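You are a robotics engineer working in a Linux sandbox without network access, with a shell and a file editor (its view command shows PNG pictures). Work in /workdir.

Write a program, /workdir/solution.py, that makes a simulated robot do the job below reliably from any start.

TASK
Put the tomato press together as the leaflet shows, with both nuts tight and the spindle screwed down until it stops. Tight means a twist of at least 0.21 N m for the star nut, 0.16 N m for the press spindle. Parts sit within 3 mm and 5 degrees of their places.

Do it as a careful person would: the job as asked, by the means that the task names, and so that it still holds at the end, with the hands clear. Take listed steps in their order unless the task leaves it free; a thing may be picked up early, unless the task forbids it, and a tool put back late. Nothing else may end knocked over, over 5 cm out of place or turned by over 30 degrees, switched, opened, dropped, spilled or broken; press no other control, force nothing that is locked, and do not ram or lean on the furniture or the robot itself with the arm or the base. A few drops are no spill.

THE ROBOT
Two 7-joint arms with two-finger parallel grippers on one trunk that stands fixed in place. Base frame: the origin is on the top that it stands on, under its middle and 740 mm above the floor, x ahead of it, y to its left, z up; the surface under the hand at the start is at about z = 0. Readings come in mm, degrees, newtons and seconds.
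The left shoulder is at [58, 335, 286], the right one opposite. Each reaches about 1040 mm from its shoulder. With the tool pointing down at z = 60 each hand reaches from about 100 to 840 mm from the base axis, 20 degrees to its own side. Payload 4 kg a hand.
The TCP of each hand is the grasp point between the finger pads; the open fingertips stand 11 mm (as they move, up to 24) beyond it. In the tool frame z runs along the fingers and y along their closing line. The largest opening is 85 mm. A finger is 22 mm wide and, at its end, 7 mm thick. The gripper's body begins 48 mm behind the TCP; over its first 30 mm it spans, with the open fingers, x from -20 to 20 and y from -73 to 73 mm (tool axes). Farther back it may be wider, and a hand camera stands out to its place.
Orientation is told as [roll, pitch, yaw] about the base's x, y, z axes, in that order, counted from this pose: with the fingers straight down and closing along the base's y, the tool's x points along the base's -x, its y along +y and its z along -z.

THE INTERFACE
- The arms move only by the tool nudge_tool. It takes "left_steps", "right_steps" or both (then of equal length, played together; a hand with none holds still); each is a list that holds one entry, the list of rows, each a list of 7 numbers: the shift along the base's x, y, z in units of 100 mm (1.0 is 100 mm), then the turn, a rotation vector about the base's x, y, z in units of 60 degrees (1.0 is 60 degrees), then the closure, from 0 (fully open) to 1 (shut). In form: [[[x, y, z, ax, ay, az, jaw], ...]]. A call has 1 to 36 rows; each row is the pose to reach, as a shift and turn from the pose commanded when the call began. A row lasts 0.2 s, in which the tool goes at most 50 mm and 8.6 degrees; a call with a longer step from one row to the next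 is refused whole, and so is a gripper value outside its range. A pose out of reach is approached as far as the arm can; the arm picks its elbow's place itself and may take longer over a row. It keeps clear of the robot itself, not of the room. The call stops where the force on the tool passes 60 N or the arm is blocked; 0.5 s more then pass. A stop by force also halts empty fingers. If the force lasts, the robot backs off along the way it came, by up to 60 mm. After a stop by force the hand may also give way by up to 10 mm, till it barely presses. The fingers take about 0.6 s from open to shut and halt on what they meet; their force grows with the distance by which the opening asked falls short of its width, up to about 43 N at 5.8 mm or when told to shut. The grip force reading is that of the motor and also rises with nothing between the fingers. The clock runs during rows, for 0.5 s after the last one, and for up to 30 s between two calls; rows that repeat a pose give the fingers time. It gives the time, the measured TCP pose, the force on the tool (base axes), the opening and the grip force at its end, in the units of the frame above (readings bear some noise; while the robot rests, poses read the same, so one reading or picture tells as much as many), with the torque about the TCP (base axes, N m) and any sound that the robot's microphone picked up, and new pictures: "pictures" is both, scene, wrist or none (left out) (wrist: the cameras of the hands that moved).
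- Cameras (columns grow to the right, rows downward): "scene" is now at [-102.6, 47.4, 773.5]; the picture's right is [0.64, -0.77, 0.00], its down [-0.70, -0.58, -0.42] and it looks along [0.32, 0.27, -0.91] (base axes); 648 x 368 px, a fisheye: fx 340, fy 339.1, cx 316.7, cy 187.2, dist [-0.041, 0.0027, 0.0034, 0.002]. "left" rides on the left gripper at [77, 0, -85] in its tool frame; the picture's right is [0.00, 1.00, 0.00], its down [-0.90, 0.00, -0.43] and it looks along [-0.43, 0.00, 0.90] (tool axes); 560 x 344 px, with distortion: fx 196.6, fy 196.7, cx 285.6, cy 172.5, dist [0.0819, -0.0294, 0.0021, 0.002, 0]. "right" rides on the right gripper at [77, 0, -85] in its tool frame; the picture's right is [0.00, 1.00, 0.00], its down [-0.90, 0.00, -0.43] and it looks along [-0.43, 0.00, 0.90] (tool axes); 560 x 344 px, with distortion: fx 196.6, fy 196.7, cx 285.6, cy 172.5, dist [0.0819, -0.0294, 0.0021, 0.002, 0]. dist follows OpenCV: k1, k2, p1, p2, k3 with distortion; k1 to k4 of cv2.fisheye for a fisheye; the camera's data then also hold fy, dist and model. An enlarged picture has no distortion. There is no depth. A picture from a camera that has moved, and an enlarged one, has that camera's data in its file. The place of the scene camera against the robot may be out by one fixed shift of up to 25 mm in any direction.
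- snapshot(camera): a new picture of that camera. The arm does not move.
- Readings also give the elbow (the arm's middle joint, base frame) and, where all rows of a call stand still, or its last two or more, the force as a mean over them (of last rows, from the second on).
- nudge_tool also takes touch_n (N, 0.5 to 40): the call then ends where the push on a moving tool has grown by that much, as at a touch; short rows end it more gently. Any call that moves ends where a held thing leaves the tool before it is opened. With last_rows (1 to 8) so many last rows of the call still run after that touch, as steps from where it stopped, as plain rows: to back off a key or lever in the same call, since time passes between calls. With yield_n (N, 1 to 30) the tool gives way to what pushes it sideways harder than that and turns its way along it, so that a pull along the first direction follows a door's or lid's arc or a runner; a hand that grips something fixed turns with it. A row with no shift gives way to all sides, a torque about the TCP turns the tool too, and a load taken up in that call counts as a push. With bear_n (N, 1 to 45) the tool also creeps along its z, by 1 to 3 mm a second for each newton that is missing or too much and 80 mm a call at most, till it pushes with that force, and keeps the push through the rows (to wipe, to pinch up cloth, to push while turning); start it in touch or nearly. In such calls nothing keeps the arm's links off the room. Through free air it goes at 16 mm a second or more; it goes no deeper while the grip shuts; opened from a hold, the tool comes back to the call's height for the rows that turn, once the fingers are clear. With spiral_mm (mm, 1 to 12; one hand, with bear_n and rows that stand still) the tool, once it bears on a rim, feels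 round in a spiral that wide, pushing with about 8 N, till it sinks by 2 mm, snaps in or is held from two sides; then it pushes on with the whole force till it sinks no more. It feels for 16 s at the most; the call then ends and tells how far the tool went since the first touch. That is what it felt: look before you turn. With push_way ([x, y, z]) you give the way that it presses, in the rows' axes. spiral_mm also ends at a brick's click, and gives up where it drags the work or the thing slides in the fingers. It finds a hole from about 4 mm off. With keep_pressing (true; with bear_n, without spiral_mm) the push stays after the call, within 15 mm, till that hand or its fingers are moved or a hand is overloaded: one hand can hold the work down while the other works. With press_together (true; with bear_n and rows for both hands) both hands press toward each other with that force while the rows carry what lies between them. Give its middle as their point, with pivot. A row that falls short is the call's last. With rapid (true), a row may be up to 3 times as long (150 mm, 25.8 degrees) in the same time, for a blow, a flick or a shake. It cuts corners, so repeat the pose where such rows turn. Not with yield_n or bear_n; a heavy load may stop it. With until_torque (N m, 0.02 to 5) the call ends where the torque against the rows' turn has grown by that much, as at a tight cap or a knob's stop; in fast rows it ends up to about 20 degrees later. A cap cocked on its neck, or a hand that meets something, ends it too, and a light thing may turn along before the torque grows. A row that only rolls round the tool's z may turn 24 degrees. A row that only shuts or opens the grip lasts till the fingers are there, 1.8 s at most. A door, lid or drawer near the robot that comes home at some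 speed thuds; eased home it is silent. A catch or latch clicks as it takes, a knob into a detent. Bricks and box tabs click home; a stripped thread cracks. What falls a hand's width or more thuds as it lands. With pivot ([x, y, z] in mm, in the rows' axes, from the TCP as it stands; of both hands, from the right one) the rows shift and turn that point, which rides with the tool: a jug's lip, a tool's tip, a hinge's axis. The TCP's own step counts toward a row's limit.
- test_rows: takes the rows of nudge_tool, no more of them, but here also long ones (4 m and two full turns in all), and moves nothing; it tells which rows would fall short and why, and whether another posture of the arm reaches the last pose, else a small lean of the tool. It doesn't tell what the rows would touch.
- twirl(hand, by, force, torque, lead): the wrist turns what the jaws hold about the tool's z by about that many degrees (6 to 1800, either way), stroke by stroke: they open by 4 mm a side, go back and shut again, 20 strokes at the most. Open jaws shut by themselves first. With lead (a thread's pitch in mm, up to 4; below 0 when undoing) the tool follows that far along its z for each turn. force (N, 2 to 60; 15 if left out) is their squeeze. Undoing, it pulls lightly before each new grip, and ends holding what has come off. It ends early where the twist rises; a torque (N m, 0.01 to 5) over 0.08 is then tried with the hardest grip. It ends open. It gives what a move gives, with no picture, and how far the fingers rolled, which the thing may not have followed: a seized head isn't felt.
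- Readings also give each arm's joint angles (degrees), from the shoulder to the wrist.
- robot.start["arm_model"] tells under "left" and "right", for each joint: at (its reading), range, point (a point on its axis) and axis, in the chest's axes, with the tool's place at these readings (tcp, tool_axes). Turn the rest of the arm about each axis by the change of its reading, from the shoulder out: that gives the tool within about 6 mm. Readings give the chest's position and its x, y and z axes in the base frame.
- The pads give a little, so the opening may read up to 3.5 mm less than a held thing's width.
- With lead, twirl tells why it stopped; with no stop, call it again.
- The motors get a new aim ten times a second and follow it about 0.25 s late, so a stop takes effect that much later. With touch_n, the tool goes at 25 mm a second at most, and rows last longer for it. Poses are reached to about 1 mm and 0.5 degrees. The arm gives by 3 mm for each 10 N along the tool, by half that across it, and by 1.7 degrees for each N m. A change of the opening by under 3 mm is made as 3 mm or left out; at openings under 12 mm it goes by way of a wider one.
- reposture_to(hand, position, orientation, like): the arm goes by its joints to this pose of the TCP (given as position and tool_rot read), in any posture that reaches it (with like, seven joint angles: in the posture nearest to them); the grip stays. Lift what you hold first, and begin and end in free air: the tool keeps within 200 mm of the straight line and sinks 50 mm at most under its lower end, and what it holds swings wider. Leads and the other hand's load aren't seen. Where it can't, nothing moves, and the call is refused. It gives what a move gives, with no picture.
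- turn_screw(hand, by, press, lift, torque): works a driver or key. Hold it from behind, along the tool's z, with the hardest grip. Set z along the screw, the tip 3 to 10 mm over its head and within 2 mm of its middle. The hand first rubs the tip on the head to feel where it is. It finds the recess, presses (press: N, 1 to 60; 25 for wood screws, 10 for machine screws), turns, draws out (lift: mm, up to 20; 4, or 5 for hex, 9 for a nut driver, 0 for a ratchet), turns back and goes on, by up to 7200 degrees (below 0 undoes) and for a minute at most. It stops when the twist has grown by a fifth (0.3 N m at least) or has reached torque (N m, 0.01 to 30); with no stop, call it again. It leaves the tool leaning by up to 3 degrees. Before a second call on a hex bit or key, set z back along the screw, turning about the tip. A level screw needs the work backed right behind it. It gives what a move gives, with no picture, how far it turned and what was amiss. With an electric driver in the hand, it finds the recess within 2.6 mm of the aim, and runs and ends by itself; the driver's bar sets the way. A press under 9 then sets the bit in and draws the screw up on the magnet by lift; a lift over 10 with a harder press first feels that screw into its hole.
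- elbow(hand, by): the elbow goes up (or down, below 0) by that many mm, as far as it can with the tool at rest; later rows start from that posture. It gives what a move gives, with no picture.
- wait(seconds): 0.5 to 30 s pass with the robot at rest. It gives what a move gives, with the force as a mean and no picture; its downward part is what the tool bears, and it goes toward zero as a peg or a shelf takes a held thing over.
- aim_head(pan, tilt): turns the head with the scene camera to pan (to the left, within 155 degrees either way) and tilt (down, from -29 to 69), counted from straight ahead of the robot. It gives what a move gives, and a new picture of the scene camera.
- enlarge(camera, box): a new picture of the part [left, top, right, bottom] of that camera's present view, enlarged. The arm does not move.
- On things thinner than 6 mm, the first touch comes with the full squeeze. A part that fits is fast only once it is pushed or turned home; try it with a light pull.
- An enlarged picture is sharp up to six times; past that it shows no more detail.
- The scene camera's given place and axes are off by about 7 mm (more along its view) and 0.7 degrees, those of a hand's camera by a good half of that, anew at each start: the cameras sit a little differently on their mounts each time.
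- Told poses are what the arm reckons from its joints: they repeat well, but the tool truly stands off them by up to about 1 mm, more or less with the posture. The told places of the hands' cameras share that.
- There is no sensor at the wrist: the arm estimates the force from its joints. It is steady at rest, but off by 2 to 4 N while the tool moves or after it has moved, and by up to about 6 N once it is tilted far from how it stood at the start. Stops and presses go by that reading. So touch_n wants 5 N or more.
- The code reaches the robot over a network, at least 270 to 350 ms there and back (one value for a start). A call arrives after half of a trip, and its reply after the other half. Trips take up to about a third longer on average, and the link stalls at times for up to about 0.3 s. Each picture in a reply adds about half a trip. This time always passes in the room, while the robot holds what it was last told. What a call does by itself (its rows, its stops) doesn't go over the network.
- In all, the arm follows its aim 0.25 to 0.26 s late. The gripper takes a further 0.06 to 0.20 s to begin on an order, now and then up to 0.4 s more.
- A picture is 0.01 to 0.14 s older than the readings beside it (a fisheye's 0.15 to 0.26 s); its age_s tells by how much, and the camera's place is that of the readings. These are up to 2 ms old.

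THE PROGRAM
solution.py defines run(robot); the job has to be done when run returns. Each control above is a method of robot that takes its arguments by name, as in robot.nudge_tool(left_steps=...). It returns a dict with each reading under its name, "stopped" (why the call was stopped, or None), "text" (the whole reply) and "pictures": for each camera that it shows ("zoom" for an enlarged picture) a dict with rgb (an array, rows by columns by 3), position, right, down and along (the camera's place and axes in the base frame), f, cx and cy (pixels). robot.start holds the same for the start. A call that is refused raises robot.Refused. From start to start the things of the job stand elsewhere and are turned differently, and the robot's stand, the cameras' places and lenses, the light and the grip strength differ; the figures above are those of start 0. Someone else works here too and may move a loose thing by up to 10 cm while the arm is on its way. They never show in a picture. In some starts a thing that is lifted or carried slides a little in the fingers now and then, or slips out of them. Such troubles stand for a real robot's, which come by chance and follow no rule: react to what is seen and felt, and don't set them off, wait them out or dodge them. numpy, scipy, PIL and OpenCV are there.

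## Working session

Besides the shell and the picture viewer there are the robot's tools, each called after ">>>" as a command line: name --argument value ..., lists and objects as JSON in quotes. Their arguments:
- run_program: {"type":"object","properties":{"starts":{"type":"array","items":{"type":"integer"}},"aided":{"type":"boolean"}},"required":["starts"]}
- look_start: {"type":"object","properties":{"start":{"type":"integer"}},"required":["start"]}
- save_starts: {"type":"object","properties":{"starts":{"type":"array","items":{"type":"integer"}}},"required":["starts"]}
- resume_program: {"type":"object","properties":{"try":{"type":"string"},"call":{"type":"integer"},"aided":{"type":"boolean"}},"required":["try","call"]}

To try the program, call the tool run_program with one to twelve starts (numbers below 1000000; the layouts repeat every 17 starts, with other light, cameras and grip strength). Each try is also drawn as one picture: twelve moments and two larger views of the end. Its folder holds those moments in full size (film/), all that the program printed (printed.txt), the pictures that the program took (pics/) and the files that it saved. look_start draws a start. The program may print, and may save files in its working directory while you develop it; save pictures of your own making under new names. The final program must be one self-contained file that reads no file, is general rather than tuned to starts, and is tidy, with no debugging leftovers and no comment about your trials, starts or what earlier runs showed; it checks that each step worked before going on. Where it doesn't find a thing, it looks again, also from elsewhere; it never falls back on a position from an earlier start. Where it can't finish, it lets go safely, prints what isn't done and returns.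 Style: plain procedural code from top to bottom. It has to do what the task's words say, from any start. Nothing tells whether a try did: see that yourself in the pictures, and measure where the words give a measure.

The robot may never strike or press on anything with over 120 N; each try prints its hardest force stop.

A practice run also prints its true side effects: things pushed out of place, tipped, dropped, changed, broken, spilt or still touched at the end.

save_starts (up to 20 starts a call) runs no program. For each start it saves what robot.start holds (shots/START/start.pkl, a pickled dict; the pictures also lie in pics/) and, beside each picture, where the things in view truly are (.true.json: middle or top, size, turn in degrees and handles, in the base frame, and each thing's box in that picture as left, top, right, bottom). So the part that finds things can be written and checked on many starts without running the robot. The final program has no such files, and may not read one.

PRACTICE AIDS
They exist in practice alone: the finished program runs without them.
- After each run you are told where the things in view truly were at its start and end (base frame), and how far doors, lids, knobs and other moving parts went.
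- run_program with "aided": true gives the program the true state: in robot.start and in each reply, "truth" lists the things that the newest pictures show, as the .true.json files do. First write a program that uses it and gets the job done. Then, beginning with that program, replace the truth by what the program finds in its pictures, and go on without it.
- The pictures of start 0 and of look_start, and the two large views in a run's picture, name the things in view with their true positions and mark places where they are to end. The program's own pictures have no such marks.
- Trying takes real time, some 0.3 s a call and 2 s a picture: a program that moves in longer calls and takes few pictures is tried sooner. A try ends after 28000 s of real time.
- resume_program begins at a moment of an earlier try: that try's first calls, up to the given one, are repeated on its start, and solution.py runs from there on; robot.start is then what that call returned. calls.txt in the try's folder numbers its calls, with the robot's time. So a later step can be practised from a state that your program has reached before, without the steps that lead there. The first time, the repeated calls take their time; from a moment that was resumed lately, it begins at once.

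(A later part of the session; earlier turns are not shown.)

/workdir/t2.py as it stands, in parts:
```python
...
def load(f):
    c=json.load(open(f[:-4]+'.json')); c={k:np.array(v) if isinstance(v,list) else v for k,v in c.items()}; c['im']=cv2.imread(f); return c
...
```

```bash
cd /workdir; cat src/h_find.py
```

```text
# ---------------------------------------------------------------- finding things

def things(*kinds):
    return [thing for thing in S['things'] if thing['kind'] in kinds]


def middle_of(thing):
    return apply(thing['pose'], SHAPES[thing['kind']]['middle'][None])[0]


def blocks_of(some):
    return [(SHAPES[thing['kind']]['solids'], thing['pose']) for thing in some]


def on_table(points, margin=0.0):
    """Which points lie over the press's stretch of the table."""
    x, y, _ = np.moveaxis(apply(inv(things('room')[0]['pose']), points), -1, 0)
    return (x > margin) & (x < TABLE_DEPTH - margin) & (y < -margin) & (y > margin - STRETCH)


def learn_table_tone(views):
    """The table's tone in each hand's camera, from the patch in front of the trunk."""
    patch = grid(span(80, 300, 10), span(-200, 450, 10), [0])
    for hand in {view['hand'] for view in views}:
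        seen = [lookup(view['tone'], project(view, patch[in_sight(view, patch)])[0]) for view in views if view['hand'] == hand]
        S['table'][hand] = np.median(np.vstack(seen), 0)


def sort_colours(view):
    """Give each pixel a colour by how its tone differs from the table's."""
    tone = cv2.GaussianBlur(view['tone'], (0, 0), 0.7) - S['table'][view['hand']].astype(np.float32)
    for reach in (0.05, 0.03):
        plain = (np.abs(tone[::3, ::3, 1:]).max(2) < reach) & (np.abs(tone[::3, ::3, 0]) < 0.7) & (view['open'][::3, ::3] > 0)
        if plain.mean() > 0.06:
            tone -= np.median(tone[::3, ::3][plain], 0)
    bright, red, yellow = np.moveaxis(tone, 2, 0)
    grey = np.abs(red) + np.abs(yellow) < 0.085
    weight = (grey & (view['open'] > 0) & (np.abs(bright) < 0.5))[::4, ::4].astype(np.float32)
    around = cv2.GaussianBlur(weight * bright[::4, ::4], (0, 0), 12) / (cv2.GaussianBlur(weight, (0, 0), 12) + 0.05)
    dim = (bright < cv2.resize(np.minimum(around, 0), bright.shape[::-1]) - 0.3) & (red + yellow < 0.03)
    blue = red + yellow < -0.085
    wood = (yellow + 0.25 * bright > 0.185) & (bright > -0.55) & (red > 0.06)
    view['colour'] = np.select([(red > 0.3) & (yellow < 0.5 * red - 0.08), wood, (yellow > 0.055) & (red > 0.06),
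                                (blue & (bright < -0.05)) | dim, blue | (bright > 0.3), grey],
                               [RED, WOOD, BROWN, DARK, PALE, TABLE], OTHER).astype(np.uint8)


def match(kind, pose, shifts, views, step):
    """How well edges and colours bear out a thing at the pose, moved by each of the shifts, to within a step."""
    shape, total, weight = SHAPES[kind], 0.0, 0.0
    for view in views:
        edges, shown = edge_scores(shape, pose, shifts, view, step / max(grain(view, apply(pose, shape['middle'][None])[0]), 0.1))
        total, weight = total + edges * colour_scores(shape, pose, shifts, view) * shown, weight + shown
    return total / (weight + 0.25)


def close_in(kind, pose, views, reach):
    """The best pose within reach of this one, moved and turned on the table."""
    middle = apply(pose, SHAPES[kind]['middle'][None])[0]
    shifts = grid(span(-reach, reach, reach / 4), span(-reach, reach, reach / 4), [0])
    turns = np.degrees(reach / SHAPES[kind]['radius']) * np.array([0, -0.3, 0.3, -0.6, 0.6, -1, 1])
    poses = [shift(*middle) @ turn(Z, a) @ shift(*-middle) @ pose for a in turns[:1 if looks_round(kind, pose) else 7]]
    scores = np.array([match(kind, turned, shifts, views, reach / 3) for turned in poses])
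    best = np.unravel_index(scores.argmax(), scores.shape)
    return shift(*shifts[best[1]]) @ poses[best[0]], scores.max()


def looks_round(kind, pose):
    return kind in ('plate', 'block', 'hoop', 'holder', 'nut', 'spindle') and lean(pose) < 10


def sweep(kind, rests, places, views, step):
    """For each place on the table, the best of these resting poses and its score."""
    scores = np.zeros((len(rests), len(places)))
    tiles = np.floor(places[:, :2] / max(0.45 * views[0]['eye'][2], 2 * SHAPES[kind]['radius'])) @ [1, 1000]
    for part in (tiles == key for key in np.unique(tiles)):
        middle = places[part].mean(0)
        facing = [view for view in views if in_sight(view, places[part] + 10 * Z).any() or kind == 'leaflet']
        for n, rest in enumerate(rests if facing else []):
            scores[n, part] = match(kind, shift(*middle) @ rest, places[part] - middle, facing, step)
    poses = np.array(rests)[scores.argmax(0)]
    poses[:, :3, 3] += places
    return poses, scores.max(0)


def find_room(views):
    """The table with the wall at its end and the railing along its front, from where its colour shows."""
    seen = np.zeros(len(CELLS), np.uint8)
    for view in views:
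        seen |= at_cells(view, (view['colour'] == TABLE) & view['open'])
    cells = CELLS[cv2.morphologyEx(seen.reshape(MAP_SIZE, -1), cv2.MORPH_OPEN, np.ones((9, 9), np.uint8)).ravel() > 0]
    rears, best = np.arange(-400, 1, 3), (0, 0, 0)
    for yaw in span(-90, 45, 0.5):
        across = np.sort(cells @ turn(Z, yaw)[:3, 0])
        counts = np.searchsorted(across, rears + TABLE_DEPTH - 10) - np.searchsorted(across, rears + 10)
        best = max(best, (counts.max(), yaw, rears[counts.argmax()]))
    pose = turn(Z, best[1]) @ shift(best[2])
    local = apply(inv(pose), cells)
    pose = pose @ shift(0, np.percentile(local[(local[:, 0] > 100) & (local[:, 0] < 500), 1], 99.7) + 5)
    return dict(kind='room', pose=fit(SHAPES['room'], pose, views, [10, 10, 0, 0, 0, 1], reaches=(14, 8, 5, 3))[0])


def at_cells(view, mask):
    """Which cells of the table's map show within this mask."""
    pixels, depth = project(view, CELLS)
    return (lookup(255 * mask.astype(np.uint8), pixels) == 255) & (depth > 50) & (depth < 1000)


def find_leaflets(views):
    room = things('room')[0]['pose']
    places = apply(room, grid(span(400, 700, 20), span(-2000, -200, 20), [0]))
    poses, scores = sweep('leaflet', [turn(Z, heading(room[:, 0]) + a) for a in span(-15, 15, 5)], places, views, 18)
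    found = []
    for _ in range(2):
        pose, score = close_in('leaflet', close_in('leaflet', poses[scores.argmax()], views, 24)[0], views, 8)
        scores[distance(poses, pose) < 420] = 0
        log('leaflet', round(score, 2), pose[:2, 3], heading(pose[:, 0]))  #dev
        if score > 0.22:
            found.append(dict(kind='leaflet', pose=fit(SHAPES['leaflet'], pose, views, [4, 4, 0, 0, 0, 1], reaches=(6, 4, 3))[0]))
    return found


def neighbours(thing):
    """The things that may hide a part of this one."""
    return [other for other in S['things'] if other is not thing and other['kind'] != 'room'
            and np.linalg.norm(middle_of(other) - middle_of(thing)) < SHAPES[other['kind']]['radius'] + SHAPES[thing['kind']]['radius'] + 130]


def shown_spots(thing, view):
    """The thing's spots that face the camera, their colours, and which of them nothing hides."""
    points, colours = facing_spots(SHAPES[thing['kind']], thing['pose'], view)
    shown = in_sight(view, points)
    for solids, pose in blocks_of(neighbours(thing) + [thing]) if shown.any() else []:
        shown[shown] = ~hidden(solids, pose, view['eye'], points[shown] + 1.5 * unit(view['eye'] - points[shown]))
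    return points, colours, shown


def colours_seen(thing, view):
    """How much of a thing is in sight, and which shares of that have its own colour and the table's."""
    points, colours, shown = shown_spots(thing, view)
    if not shown.any():
        return 0.0, 0.0, 0.0
    columns, rows = np.round(project(view, points[shown])[0]).astype(int).T
    found = view['colour'][rows, columns]
    return shown.mean(), np.mean(found & colours[shown] > 0), np.mean(found == TABLE)


def level_slack(pose, mm, degrees):
    """The slack, in a thing's own axes, for sliding and turning on the table."""
    upright = np.abs(pose[2, :3]) > 0.9
    return np.r_[mm * ~upright, degrees * upright]


def best_view(thing, views):
    """The view that shows a thing in most detail, and its blur there: a pixel's size, counted larger if a part is hidden."""
    blurs = [max(grain(view, middle_of(thing)), 0.2) / max(np.r_[shown_spots(thing, view)[2], 0].mean(), 1e-3) ** 2 for view in views]
    return views[np.argmin(blurs)], min(blurs)


def settle(thing, views, reach):
    """Fit a thing to the best of the views. Returns whether edges and colours there bear it out."""
    kind, pose, shape = thing['kind'], thing['pose'], SHAPES[thing['kind']]
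    view, thing['blur'] = best_view(thing, views)
    fine = max(0.8, 0.6 * grain(view, middle_of(thing)))
    options = dict(others=blocks_of(neighbours(thing)), reaches=np.geomspace(max(reach, 2 * fine), fine, 5))
    if kind == 'spindle' and lean(pose) > 10:
        pose, support = fit(shape, pose, [view], [5, 5, 0, 0, 0, 6], frame=inv(pose) @ shift(*middle_of(thing)), **options)
    elif kind == 'stave':
        side = np.abs(pose[2, :3]).argmax()
        level = twist(np.r_[0, 0, 0, np.cross(pose[:3, side] * np.sign(pose[2, side]), Z)]) @ pose
        level = twist(np.r_[0, 0, 0, np.cross(level[:3, side] * np.sign(pose[2, side]), Z)]) @ level
        level[:3, 3] = ground(view, project(view, pose[None, :3, 3])[0], (16, 5, 50)[side])[0]
        free, free_support = fit(shape, pose, [view], [6, 6, 6, 8, 8, 8], **options)
        pose, support = fit(shape, level, [view], level_slack(level, 5, 6), **options)
        sunk = room_at(apply(pose, thing_points(kind)), [thing]).min() < -3.5
        if free_support > support + (-0.05 if sunk else 0.08) and free[2, 3] > level[2, 3] + 2 + 2 * fine:
            pose, support = free, free_support
    else:
        pose, support = fit(shape, pose, [view], level_slack(pose, 5, 0 if looks_round(kind, pose) else 4), **options)
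    thing['pose'] = pose
    shown, own, bare = colours_seen(thing, view)
    log('   fit', kind, middle_of(thing), 'lean %.1f blur %.2f support %.2f shown %.2f own %.2f bare %.2f' % (lean(pose), thing['blur'], support, shown, own, bare))  #dev
    return support > 0.35 and support * own > 0.33 and own > 0.65 and shown > 0.2


def explain(view, some):
    """Close the pixels that these things account for."""
    for thing in some:
        own = np.bitwise_or.reduce(SHAPES[thing['kind']]['spot_colours']) if thing['kind'] in COUNTS else 255
        size = 1 + int(np.clip(1.5 / grain(view, middle_of(thing)), 1, 6)) + 4 * (thing['kind'] not in COUNTS)
        view['open'] = view['open'] & ~(covered(view, blocks_of([thing]), size) & ((view['colour'] != WOOD) | (own & WOOD > 0)))


def blobs(view, colour):
    """The open pixels of a colour, without those in thin streaks."""
    size = 3 + 2 * int(1.2 * view['f'] / view['eye'][2])
    return np.argwhere(cv2.erode((view['colour'] & colour > 0) * view['open'], np.ones((size, size), np.uint8)))[:, ::-1]


def discover(kind, views, rest_of):
    """Search what is left of the views for more things of a kind."""
    colour, anchor, period = SIGNS[kind]
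    radius = SHAPES[kind]['radius']
    step = np.clip(radius / 10, 3.5, 9)
    poses, scores = [np.zeros((0, 4, 4))], [np.zeros(0)]
    signs = [blobs(view, colour) for view in rest_of]
    for tilt, support in RESTS.get(kind, [(0, 0)]):
        rest = resting(kind, turn(X, tilt), support)
        x, y, z = apply(rest, np.array([anchor], float))[0]
        places = np.vstack([ground(view, pixels, z) for view, pixels in zip(rest_of, signs)])
        places = np.unique(np.round(places[on_table(places, 5)] / step) @ [1, 1j, 0]) * step
        if len(places) > 3:
            yaws = [0] if looks_round(kind, rest) else span(0, period, np.degrees(1.6 * step / radius))[1:]
            found = sweep(kind, [turn(Z, a) @ shift(-x, -y) @ rest for a in yaws], np.c_[places.real, places.imag, 0 * places.real], rest_of, step)
            poses, scores = poses + [found[0]], scores + [found[1]]
    poses, scores = np.vstack(poses), np.concatenate(scores)
    for _ in range(3 * COUNTS[kind] + 1):
        if not len(scores) or scores.max() < 0.1:
            break
        guess = poses[scores.argmax()]
        scores[(distance(poses, guess) < 3 * step) & (angle(poses, guess) < 25)] = 0
        pose, score = close_in(kind, guess, rest_of, step)
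        if score < 0.15:
            continue
        thing = dict(kind=kind, pose=pose)
        if settle(thing, views, step):
            log('   new', kind, 'score %.2f' % score)  #dev
            S['things'].append(thing)
            points = apply(poses, np.array([anchor], float))[:, 0]
            before = np.sum([in_sight(view, points) for view in rest_of], 0)
            for view in rest_of:
                explain(view, [thing])
            scores *= np.sum([in_sight(view, points) for view in rest_of], 0) > 0.5 * before
            if len(things(kind)) >= COUNTS[kind]:
                break


def unexplained(view):
    """A copy of the view in which only the table, and what is on it but not yet known, is open."""
    rest = dict(view, open=view['open'] & covered(view, [([cuboid(4, TABLE_DEPTH - 4, -1900, -2, 0, 1)], things('room')[0]['pose'])]))
    explain(rest, [thing for thing in S['things'] if thing['kind'] != 'room'])
    return rest


def forget(thing):
    S['things'] = [other for other in S['things'] if other is not thing]


def known(thing):
    return any(other is thing for other in S['things'])


def loose(*kinds):
    """The things of these kinds that are neither in a hand nor in the press."""
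    return [thing for thing in things(*kinds) if not thing.get('hand') and 'seat' not in thing]


def follow_base():
    """What sits in the press goes where its base is."""
    S['things'] = [thing for thing in S['things'] if 'seat' not in thing]
    for base in things('base'):
        for thing in S['seated']:
            thing['pose'] = base['pose'] @ thing['seat']
        S['things'] += S['seated']


def notice(views, wanted=None):
    """Bring the things up to date with these views; the wanted one is fitted anew in any case."""
    for view in views:
        sort_colours(view)
    for thing in sorted(loose(*COUNTS), key=lambda thing: -middle_of(thing)[2]):
        view, blur = best_view(thing, views)
        shown, own, bare = colours_seen(thing, view)
        before = dict(thing)
        if shown > 0.25 and (thing is wanted or blur < 0.8 * thing['blur'] or bare > 0.15 or own < 0.6):
            if bare > 0.6 or not settle(thing, [view], np.clip(3 * thing['blur'], 3, 9)):
                thing.update(before)
                if blur < 2.5 or bare > 0.6:
                    log('   gone', thing['kind'], middle_of(thing), 'shown %.2f own %.2f bare %.2f' % (shown, own, bare))  #dev
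                    forget(thing)
    follow_base()
    rest_of = [unexplained(view) for view in views] if any(len(things(kind)) < COUNTS[kind] for kind in COUNTS) else []
    for kind in COUNTS:
        if len(things(kind)) < COUNTS[kind]:
            discover(kind, views, rest_of)
            if kind == 'base':
                follow_base()
                rest_of = [unexplained(view) for view in views]


def map_clutter(views):
    """How far each cell of the table's map is from what else lies about."""
    strange, bare = np.zeros((2, len(CELLS)), bool)
    for view in views:
        rest = unexplained(view)
        strange |= at_cells(rest, (rest['colour'] & (PALE | BROWN | OTHER) > 0) & rest['open'])
        bare |= at_cells(view, (view['colour'] == TABLE) & view['open'])
    clutter = cv2.morphologyEx((strange & ~bare).reshape(MAP_SIZE, -1).astype(np.uint8), cv2.MORPH_OPEN, np.ones((3, 3), np.uint8))
    S['clutter'] = 5 * cv2.distanceTransform(1 - clutter, cv2.DIST_L2, 3) - 12
```

```bash
cd /workdir; cat src/i_plan.py; cat devrun.py x2.py dev.py t27.py t28.py
```

```text
# ---------------------------------------------------------------- choosing grips and places

FINAL, TURNING, CARRYING = 2, 1, 0  # a grip that mounts the thing, one that can stand it up, one that only moves it
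APPROACH = 40.0


def grips_at(point, up, closing, leans, width, rank, cost=0.0):
    """Grips from the side 'up' whose pads reach down to the point, leaning about the closing line."""
    found = []
    for side, a in grid([1, -1], leans):
        along = turn(closing, a)[:3, :3] @ -up
        pose = shift(*(point + up * (8 * np.cos(np.radians(a)) + 11 * abs(np.sin(np.radians(a)))) - along * (fingertip(width) - 8)))
        pose[:3, :3] = np.c_[np.cross(side * closing, along), side * closing, along]
        found.append(dict(pose=pose, width=width, rank=rank, cost=cost + (a / 50) ** 2))
    return found


@functools.cache
def grips_on(kind):
    """All grips on a kind of thing; a grip's pose is that of the tool in the thing's frame."""
    grips, around = [], ring(1.0, 0, 24)
    if kind == 'stave':
        for end, face in grid([1, -1], [1, -1]):
            toward = end * face
            for place, cost in ((34, 0.0), (18, 0.3)):
                point = np.array([0, -3.8 * face, end * place])
                grips += grips_at(point, face * Y, X, toward * np.array([33, 44, 55]), 32, TURNING, cost - 0.5)
                grips += grips_at(point, face * Y, X, toward * np.array([-30, -15, 0, 18]), 32, CARRYING, 0.5 - cost)
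        for end in (1, -1):
            grips += grips_at(28 * end * Z, end * Z, Y, [0, 15, -15], 10, FINAL)
            grips += grips_at(28 * end * Z, end * Z, Y, [35, -35], 10, CARRYING)
            grips += grips_at(28 * end * Z, end * Z, X, [0, 20, -20, 40, -40], 32, CARRYING)
    if kind in ('plate', 'block'):
        height, width = (24, 32) if kind == 'plate' else (16, 40)
        for closing in around[:12]:
            grips += grips_at(height * Z, Z, closing, [0, 20, -20], width, FINAL)
            grips += grips_at(height * Z, Z, closing, [40, -40], width, CARRYING)
    if kind == 'hoop':
        for closing in around:
            grips += grips_at(64.2 * closing + 1.5 * Z, Z, closing, [0], 19.5, FINAL)
            grips += grips_at(64.2 * closing + 1.5 * Z, Z, closing, [25, -25], 19.5, CARRYING)
    if kind == 'yoke':
        for x in (30, -30):
            grips += grips_at(np.array([x, 0, 38]), Z, Y, [0, 15, -15], 22.6, FINAL)
        for x in (30, -30, 62, -62):
            grips += grips_at(np.array([x, 0, 38]), Z, Y, [0, 20, -20, 40, -40], 22.6, CARRYING, abs(x) / 30)
    if kind == 'nut':
        for closing in around[:12]:
            grips += grips_at(9 * Z, Z, closing, [0], 29, FINAL)
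            grips += grips_at(6 * Z, Z, closing, [20, -20, 40, -40], 29, CARRYING)
    if kind == 'spindle':
        up = turn(X, -LYING)[:3, 2]
        grips += grips_at(64.4 * Z - 8 * up, up, X, [-40, -20, 0, 20, 40], 53, CARRYING)
        for closing in around[:12]:
            grips += grips_at(56 * Z, Z, closing, [0], 53, FINAL)
    return grips


def hand_costs(hand, tools, opening, skip):
    """What it costs to bring the hand to each of these poses along its fingers; 999 where it can't be."""
    costs = np.full(len(tools), 999.0)
    index = np.flatnonzero((tools[:, 2, 2] < -0.25) & (apply(tools, grid([-11, 11], [-opening / 2, opening / 2], [fingertip(opening)]))[..., 2].min(1) > -1.5))
    room = np.full(len(index), 30.0)
    for back in (0, APPROACH):
        if len(index):
            room = np.minimum(room, hand_room(hand, tools[index] @ shift(0, 0, -back), opening, skip) - back / 10)
            index, room = index[room > 0.5], room[room > 0.5]
    if len(index):
        reach = postures(hand, np.vstack([tools[index], shift(0, 0, APPROACH) @ tools[index]]))[1].reshape(2, -1).max(0)
        costs[index] = reach + 2 * np.maximum(0, 1 - room / 14) ** 2
    return costs


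def usable_grips(hand, thing, pose, rank):
    """The grips of this rank that the hand can take on the thing at this pose, the cheapest first."""
    grips = [grip for grip in grips_on(thing['kind']) if grip['rank'] == rank and abs(pose[2, :3] @ grip['pose'][:3, 1]) < 0.42]
    found = []
    for spare in (11, 6):
        for width in {grip['width'] for grip in grips}:
            some = [grip for grip in grips if grip['width'] == width]
            costs = hand_costs(hand, pose @ np.array([grip['pose'] for grip in some]), width + spare, [thing])
            found += [dict(grip, opening=width + spare, cost=grip['cost'] + cost) for grip, cost in zip(some, costs) if cost < 99]
        if found:
            break
    return sorted(found, key=lambda grip: grip['cost'])


def way_out(hand, thing, grip):
    """Shifts that free a gripped thing: straight up, or first out from under what is above it. None if there are none."""
    pose = thing['pose']
    slides = [np.zeros(3)] + [length * way for length in (25, 50, 80) for way in (pose[:3, 2], -pose[:3, 2]) if thing['kind'] == 'stave' and lean(pose) > 60]
    tight = min(load_room(hand, thing, pose[None])[0], 0) - 1.0
    for slide in slides:
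        corners = [slide * [1, 1, 0] + 1.5 * Z, slide * [1, 1, 0] + APPROACH * Z]
        steps = [corners[0] * part for part in span(0, 1, 0.2)] + [corners[0] + z * Z for z in span(0, APPROACH, 6)]
        poses = np.array([shift(*step) @ pose for step in steps])
        if (load_room(hand, thing, poses).min() > tight and hand_room(hand, poses @ grip['pose'], grip['width'], [thing]).min() > 0
                and postures(hand, poses[-1:] @ grip['pose'])[1][0] < 99):
            return corners if slide.any() else corners[1:]
    return None


def roll_costs(hand, start, tools):
    """A price on long ways and long turns of the wrist."""
    first, lasts = to_polar(hand, start), to_polar(hand, tools)
    return np.abs(lasts[:, 5] - first[5]) / 400 + distance(start, tools) / 700


def best_seat(hand, thing, grip, start, seats):
    """Of the seats in the press, the cheapest for a thing held by this grip, and its cost."""
    tools = things('base')[0]['pose'] @ seats @ grip['pose']
    costs = hand_costs(hand, tools, grip['width'] + 6, [thing]) + roll_costs(hand, start, tools)
    return seats[costs.argmin()], costs.min()


def free_spots(thing):
    """Bare places on the table near the left arm, and the room around each."""
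    spots = np.r_[arm_foot('left'), 0] + np.vstack([ring(r, 0, int(r / 5.5)) for r in span(230, 680, 35)])
    spots = spots[on_table(spots, 70)]
    room = np.min([room_at(spots + z * Z, [thing], 110) for z in (4, 45, 100)], 0)
    return spots, np.minimum(room, clutter_room(spots))


def best_spot(hand, thing, grip, start, rank):
    """A free place to set a thing down so that the left hand then has a grip of this rank: the pose and its cost."""
    kind, radius = thing['kind'], SHAPES[thing['kind']]['radius']
    tilts = dict(stave=[0, 180] if rank == FINAL else [90, -90], spindle=[LYING]).get(kind, [0])
    rests = np.array([resting(kind, turn(Z, yaw) @ turn(X, tilt)) for yaw, tilt in grid(span(0, 340, 20), tilts)])
    rests = rests[((rests @ grip['pose'])[:, 2, 2] < -0.25)]
    spots, room = free_spots(thing)
    spots, room = spots[room > min(radius, 45)], room[room > min(radius, 45)]
    if not len(rests) or not len(spots):
        return None, 999
    poses = np.tile(rests, (len(spots), 1, 1))
    poses[:, :3, 3] += np.repeat(spots, len(rests), 0)
    polar = to_polar(hand, poses @ grip['pose'])
    # the arm has the most freedom at middling distances, with its fingers leaning outward farther out and inward nearer
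    costs = (roll_costs(hand, start, poses @ grip['pose']) + distance(poses, things('base')[0]['pose']) / 700 + (polar[:, 5] / 170) ** 4
             + np.repeat(1 - room / 110, len(rests)) * 2 + ((polar[:, 1] - 450 + 4 * polar[:, 4]) / 250) ** 2)
    order = costs.argsort()
    for batch in np.array_split(order[:1500], max(1, len(order[:1500]) // 100)):
        corners = apply(poses[batch], SHAPES[kind]['corners'])
        batch = batch[on_table(corners, 25).all(1) & (clutter_room(corners).min(1) > 12) & (load_room(hand, thing, poses[batch]) > 12)]
        total = costs[batch] + hand_costs(hand, poses[batch] @ grip['pose'], grip['opening'], [thing])
        for n in total.argsort()[:3]:
            if total[n] < 99 and usable_grips('left', thing, poses[batch[n]], rank):
                return poses[batch[n]], total[n]
    return None, 999


def plan_move(hand, thing, seats):
    """How to take a thing nearer to being mounted: a grip, the way out, and the rank of grip that the move ends in."""
    aims = [(None, FINAL), (FINAL, TURNING), (FINAL, FINAL), (FINAL, CARRYING)]
    if thing['kind'] == 'stave' and lean(thing['pose']) > 45:
        aims = [(FINAL, TURNING), (TURNING, TURNING), (TURNING, CARRYING)]
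    for aim, rank in aims:
        plans = []
        for grip in usable_grips(hand, thing, thing['pose'], rank)[:8] if aim or hand == 'left' else []:
            if plans and (len(plans) >= (1 if aim else 4) or grip['cost'] > plans[0]['cost']):
                break
            shifts, tool = way_out(hand, thing, grip), thing['pose'] @ grip['pose']
            if shifts is not None:
                cost = (best_spot(hand, thing, grip, tool, aim) if aim else best_seat(hand, thing, grip, tool, seats))[1]
                cost += grip['cost'] + roll_costs(hand, tool_pose(hand), tool[None])[0] + 0.5 * len(shifts)
                plans += [dict(hand=hand, thing=thing, grip=grip, aim=aim, cost=cost)] * int(cost < 99)
        if plans:
            return min(plans, key=lambda plan: plan['cost'])
    return None
import pickle,time,sys
LOG=[]; PICS=[]
def log(*a):
    open('log.txt','a').write('%.0f '%S['read']['t']+' '.join(str(np.round(x,1)) if isinstance(x,(float,np.ndarray,np.floating)) else str(x) for x in a)+'\n')
def keep(hand,picture):
    p=dict(picture,hand=hand,gap=gap(hand),tool=tool_pose(hand),tag=S.get('tag'),t=S['read']['t'],camera=S['camera'][hand],told=S['told'][hand],q={h:joints(h) for h in SIDE},things=[dict(t) for t in S['things']])
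    p['rgb']=cv2.imencode('.png',p['rgb'])[1]
    S['npic']=S.get('npic',-1)+1
    pickle.dump(p,open('views.pkl','ab'))
def run(robot):
    S.update(robot=robot,read=robot.start,arm=robot.start['arm_model'],chest=np.array(robot.start['chest position']),things=[],held=dict(left=None,right=None),jaw=dict(left=0.,right=0.))
    S['told']={h:inv(tool_pose(h))@camera_pose(robot.start['pictures'][h]) for h in SIDE}; S['camera']=dict(S['told'])
    truth=robot.start['truth']; pickle.dump(truth,open('truth.pkl','wb'))
    for hand,looks in (('right',[(-5,380,-20),(35,380,-10),(72,380,-5)]),('left',[(88,380,-20),(48,380,-25),(8,380,-15),(-35,360,-5),(-62,300,5)])):
        S['tag']='fingers'; p=robot.enlarge(camera=hand,box=[135,150,435,334])['pictures']['zoom']; keep(hand,p)
        S['camera'][hand],s=true_camera(hand,p); log(hand,s,(inv(S['told'][hand])@S['camera'][hand])[:3,3])
        aim_jaws(hand,0)
        play(hand,line(tool_pose(hand),shift(0,0,430-tool_pose(hand)[2,3])@tool_pose(hand),44))
        for az,r,ln in looks:
            T=from_polar(hand,[[az,r,430,0,ln,0]])[0]
            ok=travel(hand,T); log(ok,distance(T,tool_pose(hand)),joints(hand)); S['tag']='survey'; look(hand)
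        if hand=='right':
            S['tag']='shut'; keep(hand,robot.enlarge(camera=hand,box=[135,150,435,334])['pictures']['zoom'])
            S['tag']='trunk'; look(hand,grid([-120,100],[-100,100],[0,200]))
            travel(hand,from_polar(hand,[[0,300,430,0,0,0]])[0])
    b=[t for t in (truth['things'] if isinstance(truth,dict) else truth) if t['name']=='press base'][0]
    c=np.array(b['centre'][:2])+10.5*np.array([-np.sin(np.radians(b['yaw'])),np.cos(np.radians(b['yaw']))])
    p=to_polar(hand,shift(*c,0)@DOWN)
    travel(hand,from_polar(hand,[[p[0],p[1],430,0,0,0]])[0])
    for roll,lx in ((-45,0),(45,0)):
        T=from_polar(hand,[[p[0],p[1],30,lx,0,roll]])[0]@shift(0,0,-165)
        ok=travel(hand,T); log(ok,distance(T,tool_pose(hand)),joints(hand)); S['tag']='base'; look(hand,ring(105,30)+np.r_[c,0])
    print('done',S['read']['t'])
import json,pickle,glob,sys,time,os
for _f in sorted(glob.glob('/workdir/src/[a-y]_*.py')): exec(compile(open(_f).read(),_f,'exec'))
np.set_printoptions(precision=2,suppress=True,linewidth=170)
MOUNT=np.eye(4); MOUNT[:3,:3]=np.array([[0,1,0],[-.9028,0,-.43],[-.43,0,.9028]]).T; MOUNT[:3,3]=77,0,-85
def rawview(p,rgb,fix=np.eye(4),opening=85.2):
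    cam=np.eye(4); cam[:3,:3]=np.array([p['right'],p['down'],p['along']]).T; cam[:3,3]=p['position']
    c=cam@fix
    v=dict(told=cam,eye=c[:3,3],axes=c[:3,:3],f=p['f'],centre=np.array([p['cx'],p['cy']])-.5,tone=tones(rgb),rgb=rgb)
    v['open']=np.pad(np.ones((340,556),np.uint8),2)
    if opening is not None: v['open']&=~covered(v,[(hand_solids(opening)[:7],c@inv(MOUNT))],3)
    return v
def loadview(f,fix=np.eye(4),opening=85.2):
    return rawview(json.load(open(f[:-4]+'.json')),cv2.imread(f)[...,::-1].copy(),fix,opening)
def setfix(v,fix):
    c=v['told']@fix; v['eye']=c[:3,3]; v['axes']=c[:3,:3]
def overlay(v,items,sc=2,others=(),gamma=1):
    im=cv2.resize((255*(v['rgb'][...,::-1]/255.)**gamma).astype('u1'),None,fx=sc,fy=sc,interpolation=cv2.INTER_CUBIC)
    for n,(sh,pose) in enumerate(items):
        i=shown_edges(sh,pose,v,others); i=i[in_sight(v,apply(pose,sh['points'][i]))] if len(i) else i; px=project(v,apply(pose,sh['points'][i]))[0]
        for p in (px+.5)*sc-.5: cv2.circle(im,(int(round(p[0])),int(round(p[1]))),1,[(0,255,0),(255,255,0),(255,0,255),(0,255,255)][n%4],-1)
    return im
def sheet(ims,cols,f='/workdir/pics/a.png'):
    H=max(i.shape[0] for i in ims);W=max(i.shape[1] for i in ims)
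    M=np.zeros(((len(ims)+cols-1)//cols*H,cols*W,3),np.uint8)
    for k,i in enumerate(ims): M[k//cols*H:k//cols*H+i.shape[0],k%cols*W:k%cols*W+i.shape[1]]=i
    cv2.imwrite(f,M)
def plane(v,o,a,b,ur,vr,s,gs=10,gamma=1):
    U,V=np.meshgrid(np.arange(ur[0],ur[1],1/s),np.arange(vr[0],vr[1],1/s))
    im=lookup(v['rgb'][...,::-1].copy(),project(v,np.array(o)+U[...,None]*np.array(a)+V[...,None]*np.array(b))[0])
    im=(255*(im/255.)**gamma).astype('u1'); g=im.copy()
    for x in range(-600,600,gs):
        cv2.line(g,(int((x-ur[0])*s),0),(int((x-ur[0])*s),5000),(0,255,255),1);cv2.line(g,(0,int((x-vr[0])*s)),(5000,int((x-vr[0])*s)),(0,255,255),1)
    im=cv2.addWeighted(im,.75,g,.25,0)
    for x in range(-600,600,gs):
        cv2.putText(im,str(x),(int((x-ur[0])*s)-8,10),0,.33,(255,255,0));cv2.putText(im,str(x),(0,int((x-vr[0])*s)+3),0,.33,(255,255,0))
    return im
from scipy.optimize import least_squares
import builtins
def parfit(build,par,free,views,fixes=None,reaches=(4,3,2,1.5,1,.7,.7),verbose=True):
    """build(par)->[(shape,pose)]; fixes: name->list of views whose hand-eye twist is par[name+i]"""
    G=globals(); par=dict(par)
    def setcams(p):
        for n,vs in (fixes or {}).items():
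            for v in vs: setfix(v,twist(np.array([p[n+str(i)] for i in range(6)])*np.repeat([1,np.pi/180],3)))
    for reach in reaches:
        rec=[]; G['round']=lambda x:(rec.append(builtins.round(x)),rec[-1])[1]
        items=build(par); setcams(par); obs=[]
        for v in views:
            for n,(sh,pose) in enumerate(items):
                if 'only' in v and n not in v['only']: continue
                i=shown_edges(sh,pose,v,[(s['solids'],q) for m,(s,q) in enumerate(items) if m!=n and 'only' not in v])
                if len(i): i=i[in_sight(v,apply(pose,sh['points'][i]))]
                if len(i)<3: continue
                px,nm,off,cl,dp=find_edges(v,apply(pose,sh['points'][i]),sh['along'][i]@pose[:3,:3].T,reach)
                obs.append((v,n,i,px+nm*off[:,None],nm,np.sqrt(cl)*dp/v['f']))
        def res(x):
            p=dict(par,**dict(zip(free,x))); it=iter(rec); G['round']=lambda x:next(it)
            items=build(p); setcams(p)
            return np.concatenate([((project(v,apply(items[n][1],items[n][0]['points'][i]))[0]-px)*nm).sum(1)*w for v,n,i,px,nm,w in obs]+[(x-x0)*.05])
        x0=np.array([par[k] for k in free],float)
        r=least_squares(res,x0,loss='cauchy',f_scale=reach/5,max_nfev=6,diff_step=None)
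        par.update(zip(free,r.x)); del G['round']
    setcams(par)
    if verbose: print('med',np.median(np.abs(r.fun)).round(3),{k:float(np.round(par[k],2)) for k in free})
    return par
def mount(start,hand):
    d=pickle.load(open(f'/workdir/shots/{start}/start.pkl','rb')); S['read']=d; p=d['pictures'][hand]
    return inv(tool_pose(hand))@rawview(p,p['rgb'])['told']
def six(p,n): return twist(np.array([p[n+str(i)] for i in range(6)])*np.repeat([1,np.pi/180],3))
def fingers(p):
    L=[]
    for s in (1,-1):
        m=np.array([1,s,1])
        for pts in ([[11,p['yi'],6],[11,p['yi'],p['zb']],[11,p['yo'],p['zb']],[11,p['yo'],p['zt']],[11,p['yi'],p['zt']]],
                    [[-11,p['fy'],6],[-11,p['fy'],-20]],[[7,p['fy'],p['zf']],[-6,p['fy'],p['zf']]],
                    [[11,0,p['mv']],[11,p['m1'],p['mz']],[11,p['m2'],p['mz']],[11,p['m2'],p['mz']-2.5]]):
            L.append((np.array(pts)*m,X))
        L.append((closed(ring(p['hr'],0,8))[:,[2,0,1]]+[11,s*p['hy'],p['hz']],X))
    return make_shape([cuboid(-1,1,-1,1,-200,-199,'dark','')],L,1.5)
def records(run):
    out=[]; f=open(f'/workdir/runs/{run}/views.pkl','rb')
    while True:
        try: out.append(pickle.load(f))
        except EOFError: return out
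def setup(start):
    joint_table.cache_clear()
    d=pickle.load(open(f'/workdir/shots/{start%17}/start.pkl','rb'))
    S.update(read=dict(d),arm=d['arm_model'],chest=np.array(d['chest position']),things=[],held=dict(left=None,right=None),jaw=dict(left=0.,right=0.),told={},camera={})
def view_of(p,hand=True):
    S.setdefault('told',{})[p['hand']]=p['told']; S.setdefault('camera',{})[p['hand']]=p['camera']
    v=make_view(p['hand'],dict(p,rgb=cv2.imdecode(p['rgb'],1)),p['gap'] if hand else None); v['told']=camera_pose(p); return v
def truth(start):
    T={}
    for c in ['scene','left','right']:
        for t in json.load(open(f'/workdir/shots/{start%17}/pics/000_{c}.true.json'))['things']: T[(t['name'],tuple(t['centre']))]=t
    return list(T.values())
def log(*a): print(*a)
def run_of(s): return f'009_start{s}' if s<9 else f'010_start{s}'
PAL=np.zeros((256,3),'u1'); PAL[[1,2,4,8,16,32,64]]=[(90,90,90),(0,220,255),(0,90,150),(0,0,255),(160,0,0),(255,255,255),(0,120,0)]
def survey(s):
    setup(s); S['table']={}; V=[view_of(p) for p in records(run_of(s)) if p['tag']=='survey']
    learn_table_tone(V); [sort_colours(v) for v in V]; return V
from t24 import *
import dev
dev.log=lambda *a:None
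def model(s):
    f=f'/tmp/model{s}.pkl'
    if not os.path.exists(f):
        V=survey(s); S['seated']=[]
        S['things']=[find_room(V),dict(kind='trunk',pose=np.eye(4))]+[dict(kind='column',arm=h,pose=shift(*arm_foot(h))) for h in SIDE]; S['things']+=find_leaflets(V)
        notice(V); map_clutter(V); compare(s); pickle.dump((S['things'],S['clutter']),open(f,'wb'))
    setup(s); S['things'],S['clutter']=pickle.load(open(f,'rb')); S['seated']=[]; S['rods']=dict(left=[],right=[])
if __name__=='__main__':
    for s in [int(a) for a in sys.argv[1:]]: model(s)
from t27 import *
def sim(s):
    model(s); out=[]; t0=time.time()
    for kind,place in [('plate',0),('block',0)]+[('stave',k) for k in range(10)]+[('hoop',0),('yoke',0),('nut',0),('nut',1),('spindle',0)]:
        seats=seats_for(kind,place); o=kind[:2]+':'
        for n in range(4):
            plan=None
            for hand in SIDE:
                for th in sorted(loose(kind),key=lambda t:(lean(t['pose'])>45,np.linalg.norm(middle_of(t)[:2]-arm_foot('left'))-10*middle_of(t)[2])):
                    plan=plan_move(hand,th,seats)
                    if plan: break
                if plan: break
            if not plan:
                o+='FAIL'+str([middle_of(t).round().astype(int).tolist() for t in loose(kind)])
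                if loose(kind): th=loose(kind)[0]; th['seat']=seats[0]; S['seated'].append(th); follow_base()
                break
            g=plan['grip']; tool=th['pose']@g['pose']; o+=f"{hand[0]}{plan['aim'] if plan['aim'] else ''}/{lean(tool):.0f}/{plan['cost']:.1f} "
            if plan['aim']: th['pose']=best_spot(hand,th,g,tool,plan['aim'])[0]
            else: th['seat']=best_seat(hand,th,g,tool,seats)[0]; S['seated'].append(th); follow_base(); break
        out.append(o)
    print(s,round(time.time()-t0),' '.join(out),flush=True)
for s in [int(a) for a in sys.argv[1:]]: sim(s)
```

```bash
cd /workdir; ls pics | head -50; ls runs; ls runs/004_start16 runs/004_start16/pics | head -80; cat t24.py; python3 -c "
import json
for t in json.load(open('shots/0/pics/000_scene.true.json'))['things']: print(t)" | cut -c1-400 | head -8
```

```text
a.png
b.png
c.png
d.png
m0.png
m1.png
m2.png
002_start1
003_start11
004_start16
005_start11
006_start11
006_start12
006_start5
006_start8
007_start12
007_start4
008_start11
009_start0
009_start1
009_start2
009_start3
009_start4
009_start5
009_start6
009_start7
009_start8
010_start10
010_start11
010_start12
010_start13
010_start14
010_start15
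010_start16
010_start9
runs/004_start16:
calls.txt
film
film.png
pics
printed.txt
solution.py

runs/004_start16/pics:
000_left.json
000_left.png
000_right.json
000_right.png
000_scene.json
000_scene.png
002_zoom.json
002_zoom.png
004_zoom.json
004_zoom.png
007_zoom.json
007_zoom.png
008_zoom.json
008_zoom.png
011_zoom.json
011_zoom.png
013_zoom.json
013_zoom.png
016_zoom.json
016_zoom.png
018_zoom.json
018_zoom.png
021_zoom.json
021_zoom.png
023_zoom.json
023_zoom.png
026_zoom.json
026_zoom.png
028_zoom.json
028_zoom.png
031_zoom.json
031_zoom.png
033_zoom.json
033_zoom.png
from dev import *
import dev
NAMES={'basket stave':'stave','basket hoop':'hoop','press base':'base','press yoke':'yoke','pressing plate':'plate','star nut':'nut','thrust block':'block'}
def compare(s):
    out=[]
    for t in truth(s):
        k=NAMES.get(t['name']); 
        if not k: continue
        c=np.array(t['centre']); m=[middle_of(x) for x in things(k)]
        d=[np.linalg.norm(x-c) for x in m]
        if not d or min(d)>9: out.append(f"{k}@{c.astype(int).tolist()}:"+(str((m[np.argmin(d)]-c).round().astype(int).tolist()) if d else 'none'))
    r=things('room')[0]['pose']; print(s,r[:2,3].round(),heading(r[:,0]).round(1),len(things('leaflet')),{k:len(things(k)) for k in COUNTS if len(things(k))!=COUNTS[k]},out)
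if __name__=='__main__':
  ims=[]; args=[int(a) for a in sys.argv[1:]]
  if len(args)!=1: dev.log=lambda *a:None
  for s in args or range(17):
    V=survey(s); t=time.time()
    S['things']=[find_room(V),dict(kind='trunk',pose=np.eye(4))]+[dict(kind='column',pose=shift(*arm_foot(h))) for h in SIDE]; S['things']+=find_leaflets(V)
    S['seated']=[]; notice(V); T=time.time()-t; R=[unexplained(v) for v in V]
    compare(s); 
    if len(args)==1:
        print(np.round(T,1)); sheet([overlay(v,[(SHAPES[t['kind']],t['pose']) for t in things(*COUNTS)],1.5) for v in (V[-5],V[-3],V[-1])]+[cv2.resize(PAL[v['colour']]*v['open'][...,None],None,fx=1.5,fy=1.5) for v in (R[-5],)],2)
{'name': 'press base', 'centre': [209.0, 643.0, 56.0], 'size': [302.0, 204.0, 112.0], 'yaw': -95.0, 'tilt': 0, 'foot_top_z': [0.0, 112.0], 'box': [195, 52, 267, 126]}
{'name': 'basket stave', 'centre': [393.0, 845.0, 5.0], 'size': [32.0, 10.0, 100.0], 'yaw': 146.0, 'tilt': 90, 'foot_top_z': [0.0, 10.0]}
{'name': 'basket stave', 'centre': [291.0, 1078.0, 5.0], 'size': [32.0, 10.0, 100.0], 'yaw': 65.0, 'tilt': 90, 'foot_top_z': [0.0, 10.0], 'box': [162, 32, 188, 45]}
{'name': 'basket stave', 'centre': [384.0, 699.0, 50.0], 'size': [32.0, 10.0, 100.0], 'yaw': 117.0, 'tilt': 0, 'foot_top_z': [0.0, 100.0]}
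{'name': 'basket stave', 'centre': [35.0, 890.0, 5.0], 'size': [32.0, 10.0, 100.0], 'yaw': -133.0, 'tilt': 90, 'foot_top_z': [0.0, 10.0], 'box': [131, 97, 160, 112]}
{'name': 'basket stave', 'centre': [10.0, 999.0, 5.0], 'size': [32.0, 10.0, 100.0], 'yaw': 133.0, 'tilt': 90, 'foot_top_z': [0.0, 10.0], 'box': [118, 83, 133, 108]}
{'name': 'basket stave', 'centre': [352.0, 1081.0, 11.0], 'size': [32.0, 10.0, 100.0], 'yaw': 0.0, 'tilt': 90, 'foot_top_z': [0.0, 21.0], 'box': [175, 22, 198, 37]}
{'name': 'basket stave', 'centre': [390.0, 1029.0, 5.0], 'size': [32.0, 10.0, 100.0], 'yaw': 7.0, 'tilt': 90, 'foot_top_z': [0.0, 10.0], 'box': [190, 21, 215, 37]}
```

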